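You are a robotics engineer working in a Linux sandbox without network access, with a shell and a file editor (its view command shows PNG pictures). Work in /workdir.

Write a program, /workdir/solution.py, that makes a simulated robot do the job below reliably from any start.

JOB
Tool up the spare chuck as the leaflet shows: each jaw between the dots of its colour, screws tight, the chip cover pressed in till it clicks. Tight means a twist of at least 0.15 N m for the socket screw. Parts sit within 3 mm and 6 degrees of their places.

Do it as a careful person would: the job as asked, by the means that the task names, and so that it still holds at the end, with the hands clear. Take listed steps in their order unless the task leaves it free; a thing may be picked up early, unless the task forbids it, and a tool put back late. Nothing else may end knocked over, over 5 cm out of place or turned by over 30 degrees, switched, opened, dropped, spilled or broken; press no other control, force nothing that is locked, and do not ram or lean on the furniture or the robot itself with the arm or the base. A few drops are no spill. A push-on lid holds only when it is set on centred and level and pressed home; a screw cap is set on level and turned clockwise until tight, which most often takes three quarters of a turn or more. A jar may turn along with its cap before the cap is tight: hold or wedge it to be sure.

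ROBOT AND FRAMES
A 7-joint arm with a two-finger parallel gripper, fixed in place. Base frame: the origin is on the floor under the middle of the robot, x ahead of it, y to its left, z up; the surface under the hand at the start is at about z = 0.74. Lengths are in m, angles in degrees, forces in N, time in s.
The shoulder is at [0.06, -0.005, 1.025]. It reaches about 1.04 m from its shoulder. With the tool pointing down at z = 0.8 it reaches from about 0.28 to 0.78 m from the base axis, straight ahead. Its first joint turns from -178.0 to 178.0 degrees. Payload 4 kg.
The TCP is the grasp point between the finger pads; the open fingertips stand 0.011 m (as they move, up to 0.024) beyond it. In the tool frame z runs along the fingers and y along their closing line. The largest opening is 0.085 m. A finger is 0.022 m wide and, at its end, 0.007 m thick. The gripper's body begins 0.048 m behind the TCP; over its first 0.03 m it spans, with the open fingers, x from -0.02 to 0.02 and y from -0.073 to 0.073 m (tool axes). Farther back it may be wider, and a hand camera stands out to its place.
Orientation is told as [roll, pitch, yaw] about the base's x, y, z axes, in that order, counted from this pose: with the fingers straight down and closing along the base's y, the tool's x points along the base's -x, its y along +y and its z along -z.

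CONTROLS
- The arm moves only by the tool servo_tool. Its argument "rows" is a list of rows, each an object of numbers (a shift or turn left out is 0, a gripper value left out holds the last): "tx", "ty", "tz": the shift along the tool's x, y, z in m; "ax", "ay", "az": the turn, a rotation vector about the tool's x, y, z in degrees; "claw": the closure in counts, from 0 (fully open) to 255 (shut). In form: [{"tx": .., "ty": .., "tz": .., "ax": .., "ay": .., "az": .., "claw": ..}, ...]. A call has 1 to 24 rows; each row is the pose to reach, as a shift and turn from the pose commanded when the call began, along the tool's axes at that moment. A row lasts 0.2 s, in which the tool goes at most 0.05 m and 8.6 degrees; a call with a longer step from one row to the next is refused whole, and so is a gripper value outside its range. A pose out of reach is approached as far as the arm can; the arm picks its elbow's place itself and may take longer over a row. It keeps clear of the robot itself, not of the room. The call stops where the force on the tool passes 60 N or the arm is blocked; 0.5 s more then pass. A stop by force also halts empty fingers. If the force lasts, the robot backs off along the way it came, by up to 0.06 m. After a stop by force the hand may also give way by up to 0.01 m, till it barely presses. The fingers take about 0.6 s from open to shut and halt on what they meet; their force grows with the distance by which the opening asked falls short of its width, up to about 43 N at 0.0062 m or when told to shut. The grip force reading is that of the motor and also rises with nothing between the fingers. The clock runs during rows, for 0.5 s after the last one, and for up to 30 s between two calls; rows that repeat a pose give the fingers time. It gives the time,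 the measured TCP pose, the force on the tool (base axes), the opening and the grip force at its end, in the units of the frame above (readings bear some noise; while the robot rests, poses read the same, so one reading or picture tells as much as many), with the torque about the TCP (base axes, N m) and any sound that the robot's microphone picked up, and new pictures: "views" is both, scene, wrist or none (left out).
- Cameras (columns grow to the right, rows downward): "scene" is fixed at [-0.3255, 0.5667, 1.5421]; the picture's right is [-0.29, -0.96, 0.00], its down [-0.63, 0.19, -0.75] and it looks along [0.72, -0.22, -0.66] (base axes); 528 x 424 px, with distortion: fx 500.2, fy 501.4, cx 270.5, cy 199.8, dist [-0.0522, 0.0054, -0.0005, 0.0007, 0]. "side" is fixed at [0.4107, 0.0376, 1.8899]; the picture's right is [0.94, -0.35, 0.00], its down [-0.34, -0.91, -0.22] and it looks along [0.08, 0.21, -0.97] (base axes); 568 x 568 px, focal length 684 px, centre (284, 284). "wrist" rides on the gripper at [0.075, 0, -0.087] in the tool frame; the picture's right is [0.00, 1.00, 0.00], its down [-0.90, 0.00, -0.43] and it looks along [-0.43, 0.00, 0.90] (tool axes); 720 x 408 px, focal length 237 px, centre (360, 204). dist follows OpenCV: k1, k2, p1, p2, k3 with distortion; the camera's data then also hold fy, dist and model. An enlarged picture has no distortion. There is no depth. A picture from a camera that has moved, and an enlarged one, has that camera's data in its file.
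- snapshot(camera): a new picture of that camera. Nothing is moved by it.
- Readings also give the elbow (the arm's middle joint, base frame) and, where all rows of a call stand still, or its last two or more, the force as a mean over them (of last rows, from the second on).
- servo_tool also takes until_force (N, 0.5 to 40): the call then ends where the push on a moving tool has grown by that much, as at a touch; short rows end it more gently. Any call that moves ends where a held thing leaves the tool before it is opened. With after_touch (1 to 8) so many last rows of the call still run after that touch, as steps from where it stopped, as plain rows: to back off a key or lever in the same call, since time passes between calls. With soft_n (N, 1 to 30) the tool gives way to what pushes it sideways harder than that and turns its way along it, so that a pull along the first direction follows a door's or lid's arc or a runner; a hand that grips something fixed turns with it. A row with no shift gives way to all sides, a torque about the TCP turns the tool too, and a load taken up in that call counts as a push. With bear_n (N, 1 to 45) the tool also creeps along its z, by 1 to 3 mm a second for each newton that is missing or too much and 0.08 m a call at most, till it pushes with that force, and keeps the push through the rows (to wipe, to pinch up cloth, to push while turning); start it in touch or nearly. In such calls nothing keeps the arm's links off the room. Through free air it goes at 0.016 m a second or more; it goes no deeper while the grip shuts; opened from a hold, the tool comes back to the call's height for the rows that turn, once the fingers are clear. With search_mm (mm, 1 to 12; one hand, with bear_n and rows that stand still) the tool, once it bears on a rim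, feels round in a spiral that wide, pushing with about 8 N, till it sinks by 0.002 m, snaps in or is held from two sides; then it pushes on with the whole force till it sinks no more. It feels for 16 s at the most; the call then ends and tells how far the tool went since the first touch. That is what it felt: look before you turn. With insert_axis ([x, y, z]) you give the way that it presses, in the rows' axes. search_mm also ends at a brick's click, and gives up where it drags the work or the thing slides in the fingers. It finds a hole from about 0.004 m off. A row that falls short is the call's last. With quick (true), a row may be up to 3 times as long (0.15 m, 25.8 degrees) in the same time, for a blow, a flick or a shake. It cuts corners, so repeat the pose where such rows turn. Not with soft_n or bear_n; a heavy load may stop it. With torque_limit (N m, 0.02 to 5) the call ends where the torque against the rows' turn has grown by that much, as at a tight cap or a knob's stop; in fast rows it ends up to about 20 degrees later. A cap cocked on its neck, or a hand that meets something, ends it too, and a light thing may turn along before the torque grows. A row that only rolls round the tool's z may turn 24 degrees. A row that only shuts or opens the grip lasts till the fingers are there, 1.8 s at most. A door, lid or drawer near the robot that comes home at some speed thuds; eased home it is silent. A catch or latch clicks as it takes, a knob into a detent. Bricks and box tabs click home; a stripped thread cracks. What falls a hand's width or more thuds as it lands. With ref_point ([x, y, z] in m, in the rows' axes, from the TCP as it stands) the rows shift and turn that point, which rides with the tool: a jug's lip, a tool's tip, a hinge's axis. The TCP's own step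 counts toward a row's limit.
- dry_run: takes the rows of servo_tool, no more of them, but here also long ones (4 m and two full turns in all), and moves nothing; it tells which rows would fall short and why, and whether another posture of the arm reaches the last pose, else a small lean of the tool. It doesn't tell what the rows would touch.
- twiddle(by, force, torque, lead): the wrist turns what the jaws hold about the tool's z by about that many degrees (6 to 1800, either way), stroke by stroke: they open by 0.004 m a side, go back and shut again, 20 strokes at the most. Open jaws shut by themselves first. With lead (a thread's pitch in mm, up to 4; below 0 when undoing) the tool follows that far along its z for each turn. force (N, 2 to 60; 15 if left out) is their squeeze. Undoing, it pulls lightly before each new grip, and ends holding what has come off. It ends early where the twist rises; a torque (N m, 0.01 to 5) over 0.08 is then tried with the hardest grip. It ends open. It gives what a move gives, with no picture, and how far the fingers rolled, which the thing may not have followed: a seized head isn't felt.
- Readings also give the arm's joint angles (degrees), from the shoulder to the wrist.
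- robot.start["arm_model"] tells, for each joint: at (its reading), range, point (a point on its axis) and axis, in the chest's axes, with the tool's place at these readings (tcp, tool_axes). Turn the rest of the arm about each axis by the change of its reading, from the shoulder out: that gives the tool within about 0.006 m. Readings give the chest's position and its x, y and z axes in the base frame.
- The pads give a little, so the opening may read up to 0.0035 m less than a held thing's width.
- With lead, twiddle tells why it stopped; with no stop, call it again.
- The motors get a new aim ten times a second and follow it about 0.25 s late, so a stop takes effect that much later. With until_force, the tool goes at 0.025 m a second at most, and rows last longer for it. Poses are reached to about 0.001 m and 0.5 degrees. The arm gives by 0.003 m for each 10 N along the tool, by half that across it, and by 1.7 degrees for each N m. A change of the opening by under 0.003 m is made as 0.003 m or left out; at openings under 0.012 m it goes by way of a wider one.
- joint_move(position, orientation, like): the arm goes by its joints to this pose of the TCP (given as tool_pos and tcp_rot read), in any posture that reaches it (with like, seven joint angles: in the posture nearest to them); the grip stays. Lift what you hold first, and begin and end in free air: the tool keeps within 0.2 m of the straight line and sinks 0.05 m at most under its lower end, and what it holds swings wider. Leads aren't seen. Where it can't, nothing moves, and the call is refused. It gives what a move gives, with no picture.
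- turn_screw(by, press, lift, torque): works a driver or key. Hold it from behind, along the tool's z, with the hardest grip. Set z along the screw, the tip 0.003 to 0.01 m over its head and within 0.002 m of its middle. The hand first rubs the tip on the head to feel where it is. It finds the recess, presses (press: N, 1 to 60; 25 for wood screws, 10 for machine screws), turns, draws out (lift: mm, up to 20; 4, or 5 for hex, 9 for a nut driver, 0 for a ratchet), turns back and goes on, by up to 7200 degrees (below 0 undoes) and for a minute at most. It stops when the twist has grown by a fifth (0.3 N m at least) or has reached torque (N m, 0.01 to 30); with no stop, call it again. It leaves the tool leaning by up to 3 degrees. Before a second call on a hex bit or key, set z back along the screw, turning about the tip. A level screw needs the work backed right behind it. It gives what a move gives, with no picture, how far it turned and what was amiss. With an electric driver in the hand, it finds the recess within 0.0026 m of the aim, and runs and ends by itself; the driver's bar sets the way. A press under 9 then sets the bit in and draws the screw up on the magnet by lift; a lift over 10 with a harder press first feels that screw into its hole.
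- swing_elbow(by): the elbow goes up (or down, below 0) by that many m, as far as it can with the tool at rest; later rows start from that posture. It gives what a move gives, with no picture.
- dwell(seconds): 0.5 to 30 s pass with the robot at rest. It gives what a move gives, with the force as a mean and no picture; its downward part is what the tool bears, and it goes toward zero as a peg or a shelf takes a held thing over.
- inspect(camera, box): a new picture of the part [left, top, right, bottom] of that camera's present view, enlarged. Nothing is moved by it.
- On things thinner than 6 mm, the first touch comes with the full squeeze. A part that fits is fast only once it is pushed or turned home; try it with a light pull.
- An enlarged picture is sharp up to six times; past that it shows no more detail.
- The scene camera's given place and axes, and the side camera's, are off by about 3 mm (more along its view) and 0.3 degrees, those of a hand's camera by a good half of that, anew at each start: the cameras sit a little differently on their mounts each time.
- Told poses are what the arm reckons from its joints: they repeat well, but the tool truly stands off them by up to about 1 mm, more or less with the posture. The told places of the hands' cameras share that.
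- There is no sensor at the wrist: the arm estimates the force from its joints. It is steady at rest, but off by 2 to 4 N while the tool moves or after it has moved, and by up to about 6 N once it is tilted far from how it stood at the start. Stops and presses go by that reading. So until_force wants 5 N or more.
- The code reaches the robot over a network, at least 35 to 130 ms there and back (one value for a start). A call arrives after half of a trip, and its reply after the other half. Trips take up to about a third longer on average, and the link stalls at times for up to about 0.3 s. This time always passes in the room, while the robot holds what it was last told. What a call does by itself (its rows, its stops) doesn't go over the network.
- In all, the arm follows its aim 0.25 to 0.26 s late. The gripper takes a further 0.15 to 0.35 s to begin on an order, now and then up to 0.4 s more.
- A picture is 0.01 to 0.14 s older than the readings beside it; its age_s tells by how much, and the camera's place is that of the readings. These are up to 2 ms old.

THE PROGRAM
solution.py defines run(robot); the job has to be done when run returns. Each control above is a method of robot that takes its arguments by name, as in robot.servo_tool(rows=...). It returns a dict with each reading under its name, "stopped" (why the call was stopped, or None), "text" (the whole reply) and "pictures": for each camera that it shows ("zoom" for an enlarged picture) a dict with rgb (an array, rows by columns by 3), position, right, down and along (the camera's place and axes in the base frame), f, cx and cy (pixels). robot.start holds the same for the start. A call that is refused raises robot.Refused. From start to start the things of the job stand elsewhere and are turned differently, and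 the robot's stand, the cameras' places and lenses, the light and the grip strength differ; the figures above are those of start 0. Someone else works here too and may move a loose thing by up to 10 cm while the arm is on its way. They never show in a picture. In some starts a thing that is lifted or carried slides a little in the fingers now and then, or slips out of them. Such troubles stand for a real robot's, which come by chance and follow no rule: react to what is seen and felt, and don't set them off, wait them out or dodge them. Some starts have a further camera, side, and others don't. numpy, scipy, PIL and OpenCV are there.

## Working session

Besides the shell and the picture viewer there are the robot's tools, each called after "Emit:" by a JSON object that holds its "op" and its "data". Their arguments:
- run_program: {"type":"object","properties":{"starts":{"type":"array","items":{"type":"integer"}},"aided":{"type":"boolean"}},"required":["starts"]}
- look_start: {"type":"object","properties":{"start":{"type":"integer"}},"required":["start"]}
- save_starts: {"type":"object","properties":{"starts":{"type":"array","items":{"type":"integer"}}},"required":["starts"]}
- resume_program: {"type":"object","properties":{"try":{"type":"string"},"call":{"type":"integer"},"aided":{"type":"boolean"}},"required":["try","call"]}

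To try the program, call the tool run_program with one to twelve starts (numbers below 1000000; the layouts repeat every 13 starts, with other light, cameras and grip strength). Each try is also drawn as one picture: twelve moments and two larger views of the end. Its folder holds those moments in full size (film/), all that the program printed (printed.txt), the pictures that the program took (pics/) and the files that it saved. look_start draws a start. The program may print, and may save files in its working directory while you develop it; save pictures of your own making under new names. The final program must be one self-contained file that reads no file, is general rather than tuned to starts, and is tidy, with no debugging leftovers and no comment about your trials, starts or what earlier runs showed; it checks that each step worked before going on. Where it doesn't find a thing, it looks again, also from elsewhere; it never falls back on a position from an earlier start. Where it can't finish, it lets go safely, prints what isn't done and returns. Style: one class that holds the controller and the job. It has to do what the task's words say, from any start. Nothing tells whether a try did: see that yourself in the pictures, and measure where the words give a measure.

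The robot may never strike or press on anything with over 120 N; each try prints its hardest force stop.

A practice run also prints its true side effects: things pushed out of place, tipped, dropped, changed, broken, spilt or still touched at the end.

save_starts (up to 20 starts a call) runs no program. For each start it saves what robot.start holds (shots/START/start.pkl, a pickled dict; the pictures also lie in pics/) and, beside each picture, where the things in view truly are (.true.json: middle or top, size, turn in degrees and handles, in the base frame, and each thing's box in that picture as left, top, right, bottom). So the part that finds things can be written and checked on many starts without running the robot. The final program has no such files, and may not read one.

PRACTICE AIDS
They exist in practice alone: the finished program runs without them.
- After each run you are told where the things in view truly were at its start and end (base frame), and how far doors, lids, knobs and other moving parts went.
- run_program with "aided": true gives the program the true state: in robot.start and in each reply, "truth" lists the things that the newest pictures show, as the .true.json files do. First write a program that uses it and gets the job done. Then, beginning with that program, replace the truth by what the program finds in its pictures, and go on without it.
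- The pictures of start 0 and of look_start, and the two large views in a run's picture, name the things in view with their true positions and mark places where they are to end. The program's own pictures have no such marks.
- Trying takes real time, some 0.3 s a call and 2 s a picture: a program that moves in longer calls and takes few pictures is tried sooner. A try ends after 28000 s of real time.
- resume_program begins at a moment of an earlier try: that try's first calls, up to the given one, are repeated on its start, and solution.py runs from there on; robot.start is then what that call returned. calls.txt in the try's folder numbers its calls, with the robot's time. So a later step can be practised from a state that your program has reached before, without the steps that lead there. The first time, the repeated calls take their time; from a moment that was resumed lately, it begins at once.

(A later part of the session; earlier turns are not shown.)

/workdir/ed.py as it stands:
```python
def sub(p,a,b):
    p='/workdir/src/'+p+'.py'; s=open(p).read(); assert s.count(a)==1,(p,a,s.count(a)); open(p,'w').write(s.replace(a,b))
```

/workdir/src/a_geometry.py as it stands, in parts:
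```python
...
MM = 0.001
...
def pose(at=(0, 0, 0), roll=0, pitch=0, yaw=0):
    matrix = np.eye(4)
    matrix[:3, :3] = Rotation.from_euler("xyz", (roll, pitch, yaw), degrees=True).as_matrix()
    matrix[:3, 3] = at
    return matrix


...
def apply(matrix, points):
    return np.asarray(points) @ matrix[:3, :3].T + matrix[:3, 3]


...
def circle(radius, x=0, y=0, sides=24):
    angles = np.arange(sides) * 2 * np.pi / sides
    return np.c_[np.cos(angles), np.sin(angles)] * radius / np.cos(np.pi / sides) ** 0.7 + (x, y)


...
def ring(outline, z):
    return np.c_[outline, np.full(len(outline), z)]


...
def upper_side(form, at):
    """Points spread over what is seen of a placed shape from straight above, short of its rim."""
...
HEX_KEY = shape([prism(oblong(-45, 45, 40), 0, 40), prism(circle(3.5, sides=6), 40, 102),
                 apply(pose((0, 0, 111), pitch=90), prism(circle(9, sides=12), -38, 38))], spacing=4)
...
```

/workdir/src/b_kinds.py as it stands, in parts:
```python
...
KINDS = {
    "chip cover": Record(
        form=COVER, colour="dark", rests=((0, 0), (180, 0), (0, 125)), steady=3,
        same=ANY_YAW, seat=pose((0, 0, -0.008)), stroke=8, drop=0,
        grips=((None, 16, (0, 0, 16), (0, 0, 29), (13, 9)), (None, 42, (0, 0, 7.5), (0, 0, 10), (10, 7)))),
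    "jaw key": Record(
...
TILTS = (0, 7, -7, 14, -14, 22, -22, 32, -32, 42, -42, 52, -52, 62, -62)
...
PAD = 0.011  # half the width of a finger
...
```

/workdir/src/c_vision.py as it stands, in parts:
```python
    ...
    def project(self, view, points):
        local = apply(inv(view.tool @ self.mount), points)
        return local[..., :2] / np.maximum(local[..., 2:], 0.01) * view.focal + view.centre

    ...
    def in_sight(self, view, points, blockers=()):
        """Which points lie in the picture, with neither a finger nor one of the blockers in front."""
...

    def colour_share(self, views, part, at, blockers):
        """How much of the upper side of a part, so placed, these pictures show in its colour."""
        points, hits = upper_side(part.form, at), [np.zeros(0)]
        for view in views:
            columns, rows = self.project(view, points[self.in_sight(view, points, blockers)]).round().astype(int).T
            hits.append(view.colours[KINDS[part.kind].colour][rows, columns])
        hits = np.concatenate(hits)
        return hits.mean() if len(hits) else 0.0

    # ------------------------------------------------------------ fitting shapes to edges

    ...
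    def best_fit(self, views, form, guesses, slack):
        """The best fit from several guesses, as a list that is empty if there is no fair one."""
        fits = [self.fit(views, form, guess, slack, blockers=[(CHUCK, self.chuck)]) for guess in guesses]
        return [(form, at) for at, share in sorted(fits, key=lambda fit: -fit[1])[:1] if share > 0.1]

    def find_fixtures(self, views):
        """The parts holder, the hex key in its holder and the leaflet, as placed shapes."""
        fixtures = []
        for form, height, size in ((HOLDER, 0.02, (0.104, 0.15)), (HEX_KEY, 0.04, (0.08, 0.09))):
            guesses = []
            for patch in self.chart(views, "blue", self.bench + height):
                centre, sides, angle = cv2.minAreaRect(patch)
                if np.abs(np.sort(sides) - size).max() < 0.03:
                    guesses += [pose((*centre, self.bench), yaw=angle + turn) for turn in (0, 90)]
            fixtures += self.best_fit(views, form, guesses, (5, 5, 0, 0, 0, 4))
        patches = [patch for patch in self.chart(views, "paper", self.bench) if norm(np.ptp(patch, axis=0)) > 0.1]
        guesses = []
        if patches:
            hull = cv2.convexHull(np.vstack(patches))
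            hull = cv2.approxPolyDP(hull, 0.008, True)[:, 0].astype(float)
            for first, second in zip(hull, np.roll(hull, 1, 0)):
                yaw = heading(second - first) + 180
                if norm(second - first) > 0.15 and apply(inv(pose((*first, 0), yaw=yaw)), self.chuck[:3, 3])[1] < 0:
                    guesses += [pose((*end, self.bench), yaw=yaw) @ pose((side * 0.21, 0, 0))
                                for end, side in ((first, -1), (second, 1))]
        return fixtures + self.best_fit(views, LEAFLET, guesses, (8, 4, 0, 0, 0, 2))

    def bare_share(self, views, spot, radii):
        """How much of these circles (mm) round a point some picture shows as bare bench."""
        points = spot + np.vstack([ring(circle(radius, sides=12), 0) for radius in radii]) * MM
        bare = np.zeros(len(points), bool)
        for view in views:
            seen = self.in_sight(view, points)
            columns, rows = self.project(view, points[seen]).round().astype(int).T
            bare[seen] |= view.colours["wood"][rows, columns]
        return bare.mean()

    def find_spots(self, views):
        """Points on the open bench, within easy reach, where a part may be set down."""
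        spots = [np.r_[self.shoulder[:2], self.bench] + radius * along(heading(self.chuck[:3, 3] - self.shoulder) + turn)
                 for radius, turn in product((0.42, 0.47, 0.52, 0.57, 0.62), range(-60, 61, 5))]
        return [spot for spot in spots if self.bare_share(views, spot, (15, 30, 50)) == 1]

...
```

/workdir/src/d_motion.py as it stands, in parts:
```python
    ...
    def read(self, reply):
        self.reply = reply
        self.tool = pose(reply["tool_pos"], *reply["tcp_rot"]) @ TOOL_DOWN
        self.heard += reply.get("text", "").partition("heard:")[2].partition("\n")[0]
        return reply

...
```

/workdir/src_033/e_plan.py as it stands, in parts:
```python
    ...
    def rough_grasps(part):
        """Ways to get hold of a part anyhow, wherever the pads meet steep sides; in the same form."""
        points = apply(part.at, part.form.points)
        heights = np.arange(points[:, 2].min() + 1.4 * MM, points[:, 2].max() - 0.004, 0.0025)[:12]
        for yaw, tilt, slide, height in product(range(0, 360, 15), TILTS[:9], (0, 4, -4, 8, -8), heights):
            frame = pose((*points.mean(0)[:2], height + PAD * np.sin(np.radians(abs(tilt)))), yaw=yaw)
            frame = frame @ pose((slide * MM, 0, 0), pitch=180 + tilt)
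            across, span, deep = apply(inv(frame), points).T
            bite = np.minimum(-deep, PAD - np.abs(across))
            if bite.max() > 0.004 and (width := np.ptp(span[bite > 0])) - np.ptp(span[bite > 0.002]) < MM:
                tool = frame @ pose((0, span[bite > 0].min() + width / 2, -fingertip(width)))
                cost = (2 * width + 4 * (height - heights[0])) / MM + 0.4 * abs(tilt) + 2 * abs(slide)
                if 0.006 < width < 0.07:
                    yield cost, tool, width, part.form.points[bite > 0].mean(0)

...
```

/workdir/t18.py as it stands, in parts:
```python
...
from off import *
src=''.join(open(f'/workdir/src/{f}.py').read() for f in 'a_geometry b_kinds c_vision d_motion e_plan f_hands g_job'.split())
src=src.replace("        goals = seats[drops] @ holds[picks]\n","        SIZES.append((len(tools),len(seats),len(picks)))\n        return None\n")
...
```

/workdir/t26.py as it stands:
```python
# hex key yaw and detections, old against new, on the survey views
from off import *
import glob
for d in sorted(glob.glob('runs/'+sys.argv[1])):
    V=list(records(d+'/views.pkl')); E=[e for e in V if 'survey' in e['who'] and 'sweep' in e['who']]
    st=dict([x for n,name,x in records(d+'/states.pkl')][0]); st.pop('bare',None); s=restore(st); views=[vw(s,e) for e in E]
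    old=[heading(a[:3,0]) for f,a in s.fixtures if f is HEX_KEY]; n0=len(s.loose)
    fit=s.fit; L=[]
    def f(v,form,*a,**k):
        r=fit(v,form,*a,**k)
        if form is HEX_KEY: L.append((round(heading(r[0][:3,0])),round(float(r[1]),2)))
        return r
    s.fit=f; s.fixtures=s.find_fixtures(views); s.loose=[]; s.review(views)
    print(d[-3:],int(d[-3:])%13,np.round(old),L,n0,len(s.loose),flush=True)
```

```bash
cd /workdir && cat > /tmp/e.py <<'EOF'
from ed import sub
s=open('src/c_vision.py').read()
a=s.index('    def colour_share(self'); b=s.index('    # ------------------------------------------------------------ fitting shapes')
s=s[:a]+'''    def colour_at(self, views, colour, points, blockers=()):
        """For each point, how many of these pictures show it in this colour, and how many show it at all."""
        hits, sights = np.zeros((2, len(points)))
        for view in views:
            seen = self.in_sight(view, points, blockers)
            columns, rows = self.project(view, points[seen]).round().astype(int).T
            hits[seen] += view.colours[colour][rows, columns]
            sights += seen
        return hits, sights

    def colour_share(self, views, part, at, blockers):
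        """How much of the upper side of a part, so placed, these pictures show in its colour."""
        hits, sights = self.colour_at(views, KINDS[part.kind].colour, upper_side(part.form, at), blockers)
        return hits.sum() / max(1, sights.sum())

    def bare_share(self, views, spot, radii):
        """How much of these circles (mm) round a point some picture shows as bare bench."""
        points = spot + np.vstack([ring(circle(radius, sides=12), 0) for radius in radii]) * MM
        return np.mean(self.colour_at(views, "wood", points)[0] > 0)

'''+s[b:]
a=s.index('    def bare_share(self',s.index('def find_fixtures')); b=s.index('    def find_spots(self')
s=s[:a]+s[b:]
open('src/c_vision.py','w').write(s)
sub('c_vision','''            fixtures += self.best_fit(views, form, guesses, (5, 5, 0, 0, 0, 4))
''','''            if form is HEX_KEY:  # its holder is nearly square: the handle tells its turn
                handle = np.linspace((-0.03, 0, 0.111), (0.03, 0, 0.111), 13)
                guesses = sorted(guesses, key=lambda at: self.colour_at(views, "orange", apply(at, handle))[0].sum())[-1:]
            fixtures += self.best_fit(views, form, guesses, (5, 5, 0, 0, 0, 4))
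''')
sub('e_plan','''        for yaw, tilt, slide, height in product(range(0, 360, 15), TILTS[:9], (0, 4, -4, 8, -8), heights):
            frame = pose((*points.mean(0)[:2], height + PAD * np.sin(np.radians(abs(tilt)))), yaw=yaw)
            frame = frame @ pose((slide * MM, 0, 0), pitch=180 + tilt)
''','''        for yaw, tilt, slide, height in product(range(0, 360, 15), TILTS[:9], (0, 4, -4, 8, -8), heights):
            frame = pose((*points.mean(0)[:2], height + PAD * np.sin(np.radians(abs(tilt)))), yaw=yaw)
            frame = frame @ pose((slide * MM, 0, 0), pitch=180 + tilt)
''')
EOF
PYTHONPATH=/workdir python3 /tmp/e.py; sed -i 's/s.fit=f; s.fixtures=s.find_fixtures(views); s.loose=\[\]; s.review(views)/s.fit=f; s.fixtures=s.find_fixtures(views); ca=[[int(s.colour_at(views,"orange",apply(a@pose(yaw=t),np.linspace((-0.03, 0, 0.111), (0.03, 0, 0.111), 13)))[0].sum()) for t in (0,90)] for ff,a in s.fixtures if ff is HEX_KEY]; L.append(ca)/' t26.py; python3 t26.py '034*'; python3 t26.py '028*'
```

```text
710 8 [148.] [(58, 0.36), [[17, 5]]] 13 13
711 9 [148.] [(148, 0.24), [[26, 9]]] 13 13
712 10 [74.] [(164, 0.31), [[13, 3]]] 13 13
713 11 [114.] [(114, 0.33), [[16, 5]]] 13 13
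714 12 [146.] [(146, 0.24), [[26, 8]]] 13 13
715 0 [153.] [(154, 0.36), [[24, 8]]] 13 13
716 1 [98.] [(97, 0.38), [[26, 8]]] 13 13
717 2 [130.] [(130, 0.32), [[26, 6]]] 13 13
718 3 [138.] [(138, 0.31), [[23, 10]]] 13 13
719 4 [103.] [(103, 0.32), [[26, 8]]] 13 13
720 5 [108.] [(108, 0.3), [[18, 5]]] 13 13
721 6 [87.] [(87, 0.34), [[20, 6]]] 13 13
400 10 [73.] [(164, 0.23), [[13, 3]]] 13 13
401 11 [114.] [(114, 0.28), [[25, 10]]] 12 12
402 12 [55.] [(146, 0.31), [[26, 8]]] 13 13
403 0 [153.] [(153, 0.27), [[26, 8]]] 13 13
404 1 [98.] [(97, 0.23), [[14, 4]]] 13 13
405 2 [129.] [(129, 0.27), [[26, 6]]] 13 13
406 3 [47.] [(137, 0.34), [[13, 5]]] 13 13
407 4 [103.] [(103, 0.27), [[26, 8]]] 14 14
408 5 [108.] [(108, 0.24), [[22, 10]]] 13 13
409 6 [87.] [(87, 0.36), [[18, 5]]] 13 13
410 7 [128.] [(128, 0.24), [[26, 10]]] 13 13
411 8 [58.] [(58, 0.29), [[13, 5]]] 13 13
```

```bash
cd /workdir; ls; wc -l src/*.py; ls runs | tail -15
```

```text
base.py
build.py
c1.py
c2.py
c3.py
c4.py
colstat.py
e1.py
e2.py
e3.py
e4.py
e5.py
ed.py
exp1.py
fails.py
fit0.py
h1.py
h2.py
h3.py
h4.py
ls1.py
meas.py
mont.py
o1.txt
o2.txt
off.py
p1.py
p2.py
pics
runs
seg.sh
sh1.py
sh2.py
sh3.py
shots
sl.py
solution.py
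src
src_013
src_017
src_020
src_026
src_028
src_033
start0
t1.py
t10.py
t11.py
t12.py
t13.py
t14.py
t15.py
t16.py
t17.py
t18.py
t19.py
t2.py
t20.py
t21.py
t22.py
t23.py
t24.py
t25.py
t26.py
t3.py
t4.py
t5.py
t6.py
t7.py
t8.py
t9.py
tl.py
tq.py
truth.py
tt.py
tw.py
tw2.py
v1.py
v2.py
v3.py
v4.py
v5.py
w1.py
z1.py
zz.py
  204 src/a_geometry.py
  109 src/b_kinds.py
  440 src/c_vision.py
  257 src/d_motion.py
  195 src/e_plan.py
  261 src/f_hands.py
  159 src/g_job.py
  191 src/z_dev.py
 1816 total
033_start705
033_start706
033_start707
034_start710
034_start711
034_start712
034_start713
034_start714
034_start715
034_start716
034_start717
034_start718
034_start719
034_start720
034_start721
```

```bash
cd /workdir; cat src/a_geometry.py src/b_kinds.py
```

```text
"""Tools up the spare chuck: chip cover, jaw keys, top jaws, screws and stop posts.

Things are found with the wrist camera, by colour and by fitting the edges of their shapes.
Poses are 4 x 4 matrices in metres; shapes are written down in millimetres; angles are degrees.
"""
from itertools import permutations, product
from types import SimpleNamespace as Record

import cv2
import numpy as np
from numpy.linalg import inv, norm
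from scipy.spatial import ConvexHull
from scipy.spatial.transform import Rotation

MM = 0.001
BENCH = 0.74
UP = np.array([0.0, 0.0, 1.0])


# ---------------------------------------------------------------- poses

def pose(at=(0, 0, 0), roll=0, pitch=0, yaw=0):
    matrix = np.eye(4)
    matrix[:3, :3] = Rotation.from_euler("xyz", (roll, pitch, yaw), degrees=True).as_matrix()
    matrix[:3, 3] = at
    return matrix


def twisted(shift, turn):
    """The pose of a shift and a rotation vector."""
    matrix = np.eye(4)
    matrix[:3, :3] = Rotation.from_rotvec(turn, degrees=True).as_matrix()
    matrix[:3, 3] = shift
    return matrix


def turn_of(matrix):
    return Rotation.from_matrix(matrix[:3, :3]).as_rotvec(degrees=True)


def shifted(matrix, shift):
    moved = matrix.copy()
    moved[:3, 3] += shift
    return moved


def apply(matrix, points):
    return np.asarray(points) @ matrix[:3, :3].T + matrix[:3, 3]


def heading(vector):
    return np.degrees(np.arctan2(vector[1], vector[0]))


def along(angle):
    return np.array([np.cos(np.radians(angle)), np.sin(np.radians(angle)), 0.0])


def wrapped(angle):
    return (angle + 180) % 360 - 180


def lean(matrix):
    """The angle between a frame's z axis and the vertical."""
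    return np.degrees(np.arccos(min(1.0, abs(matrix[2, 2]))))


# ---------------------------------------------------------------- shapes

def circle(radius, x=0, y=0, sides=24):
    angles = np.arange(sides) * 2 * np.pi / sides
    return np.c_[np.cos(angles), np.sin(angles)] * radius / np.cos(np.pi / sides) ** 0.7 + (x, y)


def oblong(x0, x1, half):
    return np.array([(x0, -half), (x1, -half), (x1, half), (x0, half)], float)


def ring(outline, z):
    return np.c_[outline, np.full(len(outline), z)]


def prism(outline, z0, z1, chamfer=0):
    """The corners of an upright prism over a convex, anticlockwise outline."""
    sides = np.roll(outline, -1, 0) - outline
    after = sides[:, ::-1] * (-1, 1) / norm(sides, axis=1)[:, None]
    before = np.roll(after, 1, 0)
    inner = outline + chamfer * (before + after) / (1 + (before * after).sum(1))[:, None]
    return np.vstack([ring(inner, z0), ring(outline, z0 + chamfer),
                      ring(outline, z1 - chamfer), ring(inner, z1)])


def shape(solids, marks=(), spacing=2.0):
    """A union of convex solids with flat marks on upward faces: its planes and points along its edges."""
    hulls = [ConvexHull(solid * MM) for solid in solids]
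    planes = [np.unique(hull.equations.round(7), axis=0) for hull in hulls]
    edges = [(a * MM, b * MM, UP, UP, -1) for mark in marks for a, b in zip(mark, np.roll(mark, 1, 0))]
    for index, hull in enumerate(hulls):
        for face, (corners, neighbours) in enumerate(zip(hull.simplices, hull.neighbors)):
            for opposite, other in enumerate(neighbours):
                left, right = hull.equations[[face, other], :3]
                if other > face and left @ right < 0.9999:
                    edges.append((*hull.points[np.delete(corners, opposite)], left, right, index))
    rows = []
    for a, b, left, right, index in edges:
        length = norm(b - a)
        count = max(1, round(length / (spacing * MM)))
        if length > 0.7 * MM and (length > 1.5 * MM or left @ right < 0.9 or index < 0):
            rows += [np.r_[a + (b - a) * (k + 0.5) / count, (b - a) / length, left, right, index]
                     for k in range(count)]
    rows = np.array(rows)
    for index, faces in enumerate(planes):
        height = rows[:, :3] @ faces[:, :3].T + faces[:, 3]
        buried = (height.max(1) < 1e-5) & ((height > -1e-5).sum(1) < 2)
        rows = rows[~(buried & (rows[:, 12] >= 0) & (rows[:, 12] != index))]
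    corners = [hull.points[hull.vertices] for hull in hulls]
    every = np.vstack(corners)
    centre = (every.min(0) + every.max(0)) / 2
    return Record(points=rows[:, :3], tangents=rows[:, 3:6], left=rows[:, 6:9], right=rows[:, 9:12],
                  crease=((rows[:, 6:9] * rows[:, 9:12]).sum(1) < 0.9) | (rows[:, 12] < 0),
                  planes=planes, corners=corners, every=every, middle=centre,
                  radius=norm(every - centre, axis=1).max())


def distance(form, points):
    """How far points (in the shape's frame) lie outside a shape; below zero inside it."""
    return np.min([(points @ faces[:, :3].T + faces[:, 3]).max(1) for faces in form.planes], axis=0)


def free_way(form, eyes, points, margin=0.0):
    """The share of each line from eye to point that lies before the shape, grown by the margin (in its frame)."""
    share = np.ones(len(points))
    for faces in form.planes:
        start = eyes @ faces[:, :3].T + faces[:, 3] - margin
        rate = (points - eyes) @ faces[:, :3].T
        rate[np.abs(rate) < 1e-12] = 1e-12
        when = -start / rate
        enter, leave = np.where(rate < 0, when, 0).max(1), np.where(rate >= 0, when, 1).min(1)
        share = np.where(enter < np.minimum(leave, share), enter, share)
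    return share


def upper_side(form, at):
    """Points spread over what is seen of a placed shape from straight above, short of its rim."""
    corners = apply(at, form.every)
    (x0, y0, low), (x1, y1, high) = corners.min(0), corners.max(0) + (0, 0, MM)
    tops = np.array(list(product(np.linspace(x0, x1, 18), np.linspace(y0, y1, 18), [high])))
    fall = (low - high) * UP
    share = free_way(form, apply(inv(at), tops), apply(inv(at), tops + fall), -0.8 * MM)
    return (tops + share[:, None] * fall)[share < 1] + 0.8 * MM * UP


def resting(form, roll=0, pitch=0):
    """The pose of a shape that rests, so turned, on the plane z = 0 with its middle over the origin."""
    turned = pose(roll=roll, pitch=pitch)
    x, y, _ = apply(turned, form.middle)
    return shifted(turned, (-x, -y, -apply(turned, form.every)[:, 2].min()))


def middle(part):
    return apply(part.at, part.form.middle)


def clash(part, other):
    """Whether two supposed parts stand in each other's way, so that only one can be real."""
    apart = norm(middle(part) - middle(other))
    if apart < 0.012 + 0.014 * (part.form is KEY and other.form is POST):
        return True
    return apart < 0.07 and distance(other.form, apply(inv(other.at) @ part.at, part.form.points)).min() < -2 * MM


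def chuck_shape():
    solids = [prism(circle(100, sides=48), -70, -58), prism(circle(79.5, sides=48), -60, 0, 1)]
    marks = [ring(circle(18.9), 0)]
    for angle in (0, 120, 240):
        station = pose(yaw=angle)
        solids.append(apply(station, prism(oblong(24, 81.8, 15), -8, 10)))
        marks += [apply(station, mark) for mark in (
            ring(oblong(32.9, 47.1, 11), 10), ring(circle(4.7, 66, 0, 12), 10),
            ring(circle(6.5, 64, 25, 16), 0), ring(circle(6.5, 64, -25, 16), 0),
            ring(circle(5.7, *60 * along(60)[:2], 16), 0))]
    return shape(solids, marks, spacing=4)


def jaw_shape():
    def outline(back):
        return np.array([(-40, -5), (-35, -15), (back, -15), (back, 15), (-35, 15), (-40, 5)])
    return shape([prism(outline(14), 0, 18, 0.7), prism(outline(-16), 0, 36, 0.7)], [ring(circle(5.1, sides=16), 18)])


HOLDER_HOLES = [(x, y) for x in (-52, 0, 52) for y in (-30, 30)]
CHUCK = chuck_shape()
HOLDER = shape([prism(oblong(-75, 75, 52), 0, 20)], [ring(circle(5.3, x, y, 10), 20) for x, y in HOLDER_HOLES], 5)
HEX_KEY = shape([prism(oblong(-45, 45, 40), 0, 40), prism(circle(3.5, sides=6), 40, 102),
                 apply(pose((0, 0, 111), pitch=90), prism(circle(9, sides=12), -38, 38))], spacing=4)
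LEAFLET = shape([np.array([(x, y, z) for x in (-210, 210) for y, z in ((0, 0), (134, 265), (193, 0))], float)],
                spacing=10)
COVER = shape([prism(circle(18, sides=32), 0, 8), prism(circle(21, sides=32), 7.2, 10.5, 0.8),
               prism(circle(8), 8, 30, 1.4)])
KEY = shape([prism(oblong(-6, 6, 10), 0, 16, 0.95)], spacing=1.5)
JAW = jaw_shape()
SCREW = shape([prism(circle(3.7, sides=16), 0, 27, 1.2), prism(circle(6.5), 25, 33, 0.4)],
              [ring(circle(3.6, sides=12), 33)])
POST = shape([prism(circle(5), 0, 14, 0.8), prism(circle(8), 12, 51, 1)])

# A kind of part: its shape and colour; the turns (roll, pitch) in which it can rest, the usual one first, and
# how many of them are steady; the turns that leave it the same; its seat at a station of the chuck; how far it
# slides in and how much of that it may drop (mm); and its grips. A grip is the axis pinched (None: any across z),
# the width, two corners of the face that the pads meet, and how far the fingertips may pass its nearest point (mm).
ANY_YAW = [(0, 0, yaw) for yaw in range(0, 360, 15)]
JAW_TRAITS = dict(
    form=JAW, rests=((0, 0), (90, 0), (-90, 0), (0, 90), (180, 0), (180, 31), (0, -90)), steady=6,
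    same=[(0, 0, 0)], seat=pose((0.066, 0, 0.01)), stroke=9, drop=0,
    grips=((1, 30, (-28, 0, 2), (-16, 0, 36), (25, 18, 12)), (0, 24, (-28, -5, 19), (-28, 5, 36), (14, 10)),
           (0, 54, (-13, -5, 0), (-13, 5, 18), (13, 9)), (1, 30, (-20, 0, 0), (12, 0, 18), (15, 10)),
           (2, 18, (-14, -15, 9), (10, 15, 9), (16, 10))))
KINDS = {
    "chip cover": Record(
        form=COVER, colour="dark", rests=((0, 0), (180, 0), (0, 125)), steady=3,
        same=ANY_YAW, seat=pose((0, 0, -0.008)), stroke=8, drop=0,
        grips=((None, 16, (0, 0, 16), (0, 0, 29), (13, 9)), (None, 42, (0, 0, 7.5), (0, 0, 10), (10, 7)))),
    "jaw key": Record(
        form=KEY, colour="grey", rests=((0, 0), (90, 0), (0, 90)), steady=3,
        same=list(product((0, 180), (0,), (0, 180))), seat=pose((0.04, 0, 0.003)), stroke=7, drop=0,
        grips=((1, 20, (-5, 0, 1), (5, 0, 15), (6.5, 5, 9)), (0, 12, (0, -9, 1), (0, 9, 15), (6.5, 5, 9)),
               (2, 16, (-5, -9, 8), (5, 9, 8), (8, 6)))),
    "red jaw": Record(colour="red", **JAW_TRAITS),
    "blue jaw": Record(colour="blue", **JAW_TRAITS),
    "yellow jaw": Record(colour="yellow", **JAW_TRAITS),
    "screw": Record(
        form=SCREW, colour="dark", rests=((0, 83), (180, 0), (0, 0)), steady=1,
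        same=ANY_YAW, seat=pose((0.066, 0, 0.0095)), stroke=18.5, drop=9,
        grips=((None, 14, (0, 0, 23), (0, 0, 30), (7, 5)), (2, 33, (-2, -2, 16.5), (2, 2, 16.5), (8, 6)),
               (None, 7.4, (0, 0, 2), (0, 0, 12), (12, 8)))),
    "stop post": Record(
        form=POST, colour="yellow", rests=((0, 0), (0, 90), (180, 0)), steady=3,
        same=ANY_YAW, seat=pose((0.03, 0.052, -0.012)), stroke=12, drop=3,
        grips=((None, 16, (0, 0, 26), (0, 0, 50), (22, 16, 11)), (2, 51, (-3, -3, 25.5), (3, 3, 25.5), (9, 7)),
               (None, 16, (0, 0, 13), (0, 0, 30), (14, 9)))),
}
TILTS = (0, 7, -7, 14, -14, 22, -22, 32, -32, 42, -42, 52, -52, 62, -62)
EASY = 155  # a grasp that costs more is taken only if there is no easy detour
MOST_PAIRS = 150_000  # so many pairs of a grasp and a place are weighed at the most
TIGHT = 0.15  # N m
THREAD = 0.0065  # how far a screw runs down
SWING, HEAD_ROOM = 26, 0.019  # a stroke on a screw goes this far to each side, and back at this opening
# The tries at a screw: the fingertips' height over the jaw (mm), and by how much the twist must pass TIGHT.
TWIST_TRIES = ((3.6, 0.05), (4.0, 0.03), (4.3, 0.01), (3.0, 0), (3.7, 0), (4.6, 0))
WOOD = np.array([0.28, -0.38, 4.75])  # the bench's colour: log of red / green, of blue / green and of green


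# ---------------------------------------------------------------- the hand

FULL_OPENING = 0.0851
PAD = 0.011  # half the width of a finger
TOOL_DOWN = pose(pitch=180)
CAMERA_MOUNT = pose((0.075, 0, -0.087), pitch=-25.5) @ pose(yaw=90)
CAMERA_FOCAL, CAMERA_SIZE = 237.0, np.array([720, 408])


def fingertip(opening):
    """How far the fingertips stand beyond the TCP at this opening."""
    return 0.011 + 0.93 * (np.sqrt(0.057 ** 2 - (opening / 2 - 0.005) ** 2) - 0.043)


def claw(opening):
    return int(np.clip(round(255 * (1 - opening / FULL_OPENING)), 0, 255))


def hand_boxes(opening, tip=None):
    """The hand as boxes (low corner, high corner) in the tool frame; the first six are the fingers."""
    y, z = opening / 2 / MM, (tip or fingertip(opening)) / MM
    finger = [((-11, y, z - 38), (11, y + 7, z)), ((-11, y + 7, z - 45), (11, y + 14, z - 7)),
              ((-19, y, z - 60), (19, y + 33, z - 37))]
    mirrored = [((lo[0], -hi[1], lo[2]), (hi[0], -lo[1], hi[2])) for lo, hi in finger]
    body = [((-20, -73, -110), (20, 73, z - 60)), ((-54, -42, -127), (40, 42, -78)),
            ((0, -46, -175), (98, 46, -80)), ((-48, -48, -380), (48, 48, -120))]
    return np.array(finger + mirrored + body) * MM


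def box_corners(boxes):
    picks = np.indices((2, 2, 2)).reshape(3, -1).T
    return boxes[:, picks, np.arange(3)]


def finger_shape(opening):
    """The fingers, as far as needed to tell what they hide."""
    boxes = hand_boxes(opening)[:6]
    planes = [np.vstack([np.c_[-np.eye(3), lo], np.c_[np.eye(3), -hi]]) for lo, hi in boxes]
    return Record(planes=planes, corners=list(box_corners(boxes)), middle=np.zeros(3), radius=0.1)


class ChuckSetter:
    """Drives the arm and does the job. A step that goes wrong raises RuntimeError and is tried again."""

    def __init__(self, robot):
        self.robot = robot
        self.reply = self.tool = self.commanded = None
        self.heard = ""  # the sounds so far
        self.read(robot.start)
        model = robot.start["arm_model"]
        shoulder, elbow, wrist = np.array(model["point"])[[1, 3, 5]]
        self.shoulder = shoulder @ np.array(robot.start["chest axes"]) + robot.start["chest position"]
        self.links = norm(elbow - shoulder), norm(wrist - elbow), norm(model["tcp"] - wrist)
        self.mount = CAMERA_MOUNT
        self.wood = WOOD
        self.bench = BENCH
        self.chuck = self.stations = None
        self.fixtures, self.spots, self.steps, self.loose = [], [], [], []
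        self.bare_views = []  # pictures of the chuck with nothing on it
        self.held = None
        self.missing = {}  # for a kind of part, the point where one was last
        self.failed = []  # tool poses from which a pick did not work
```

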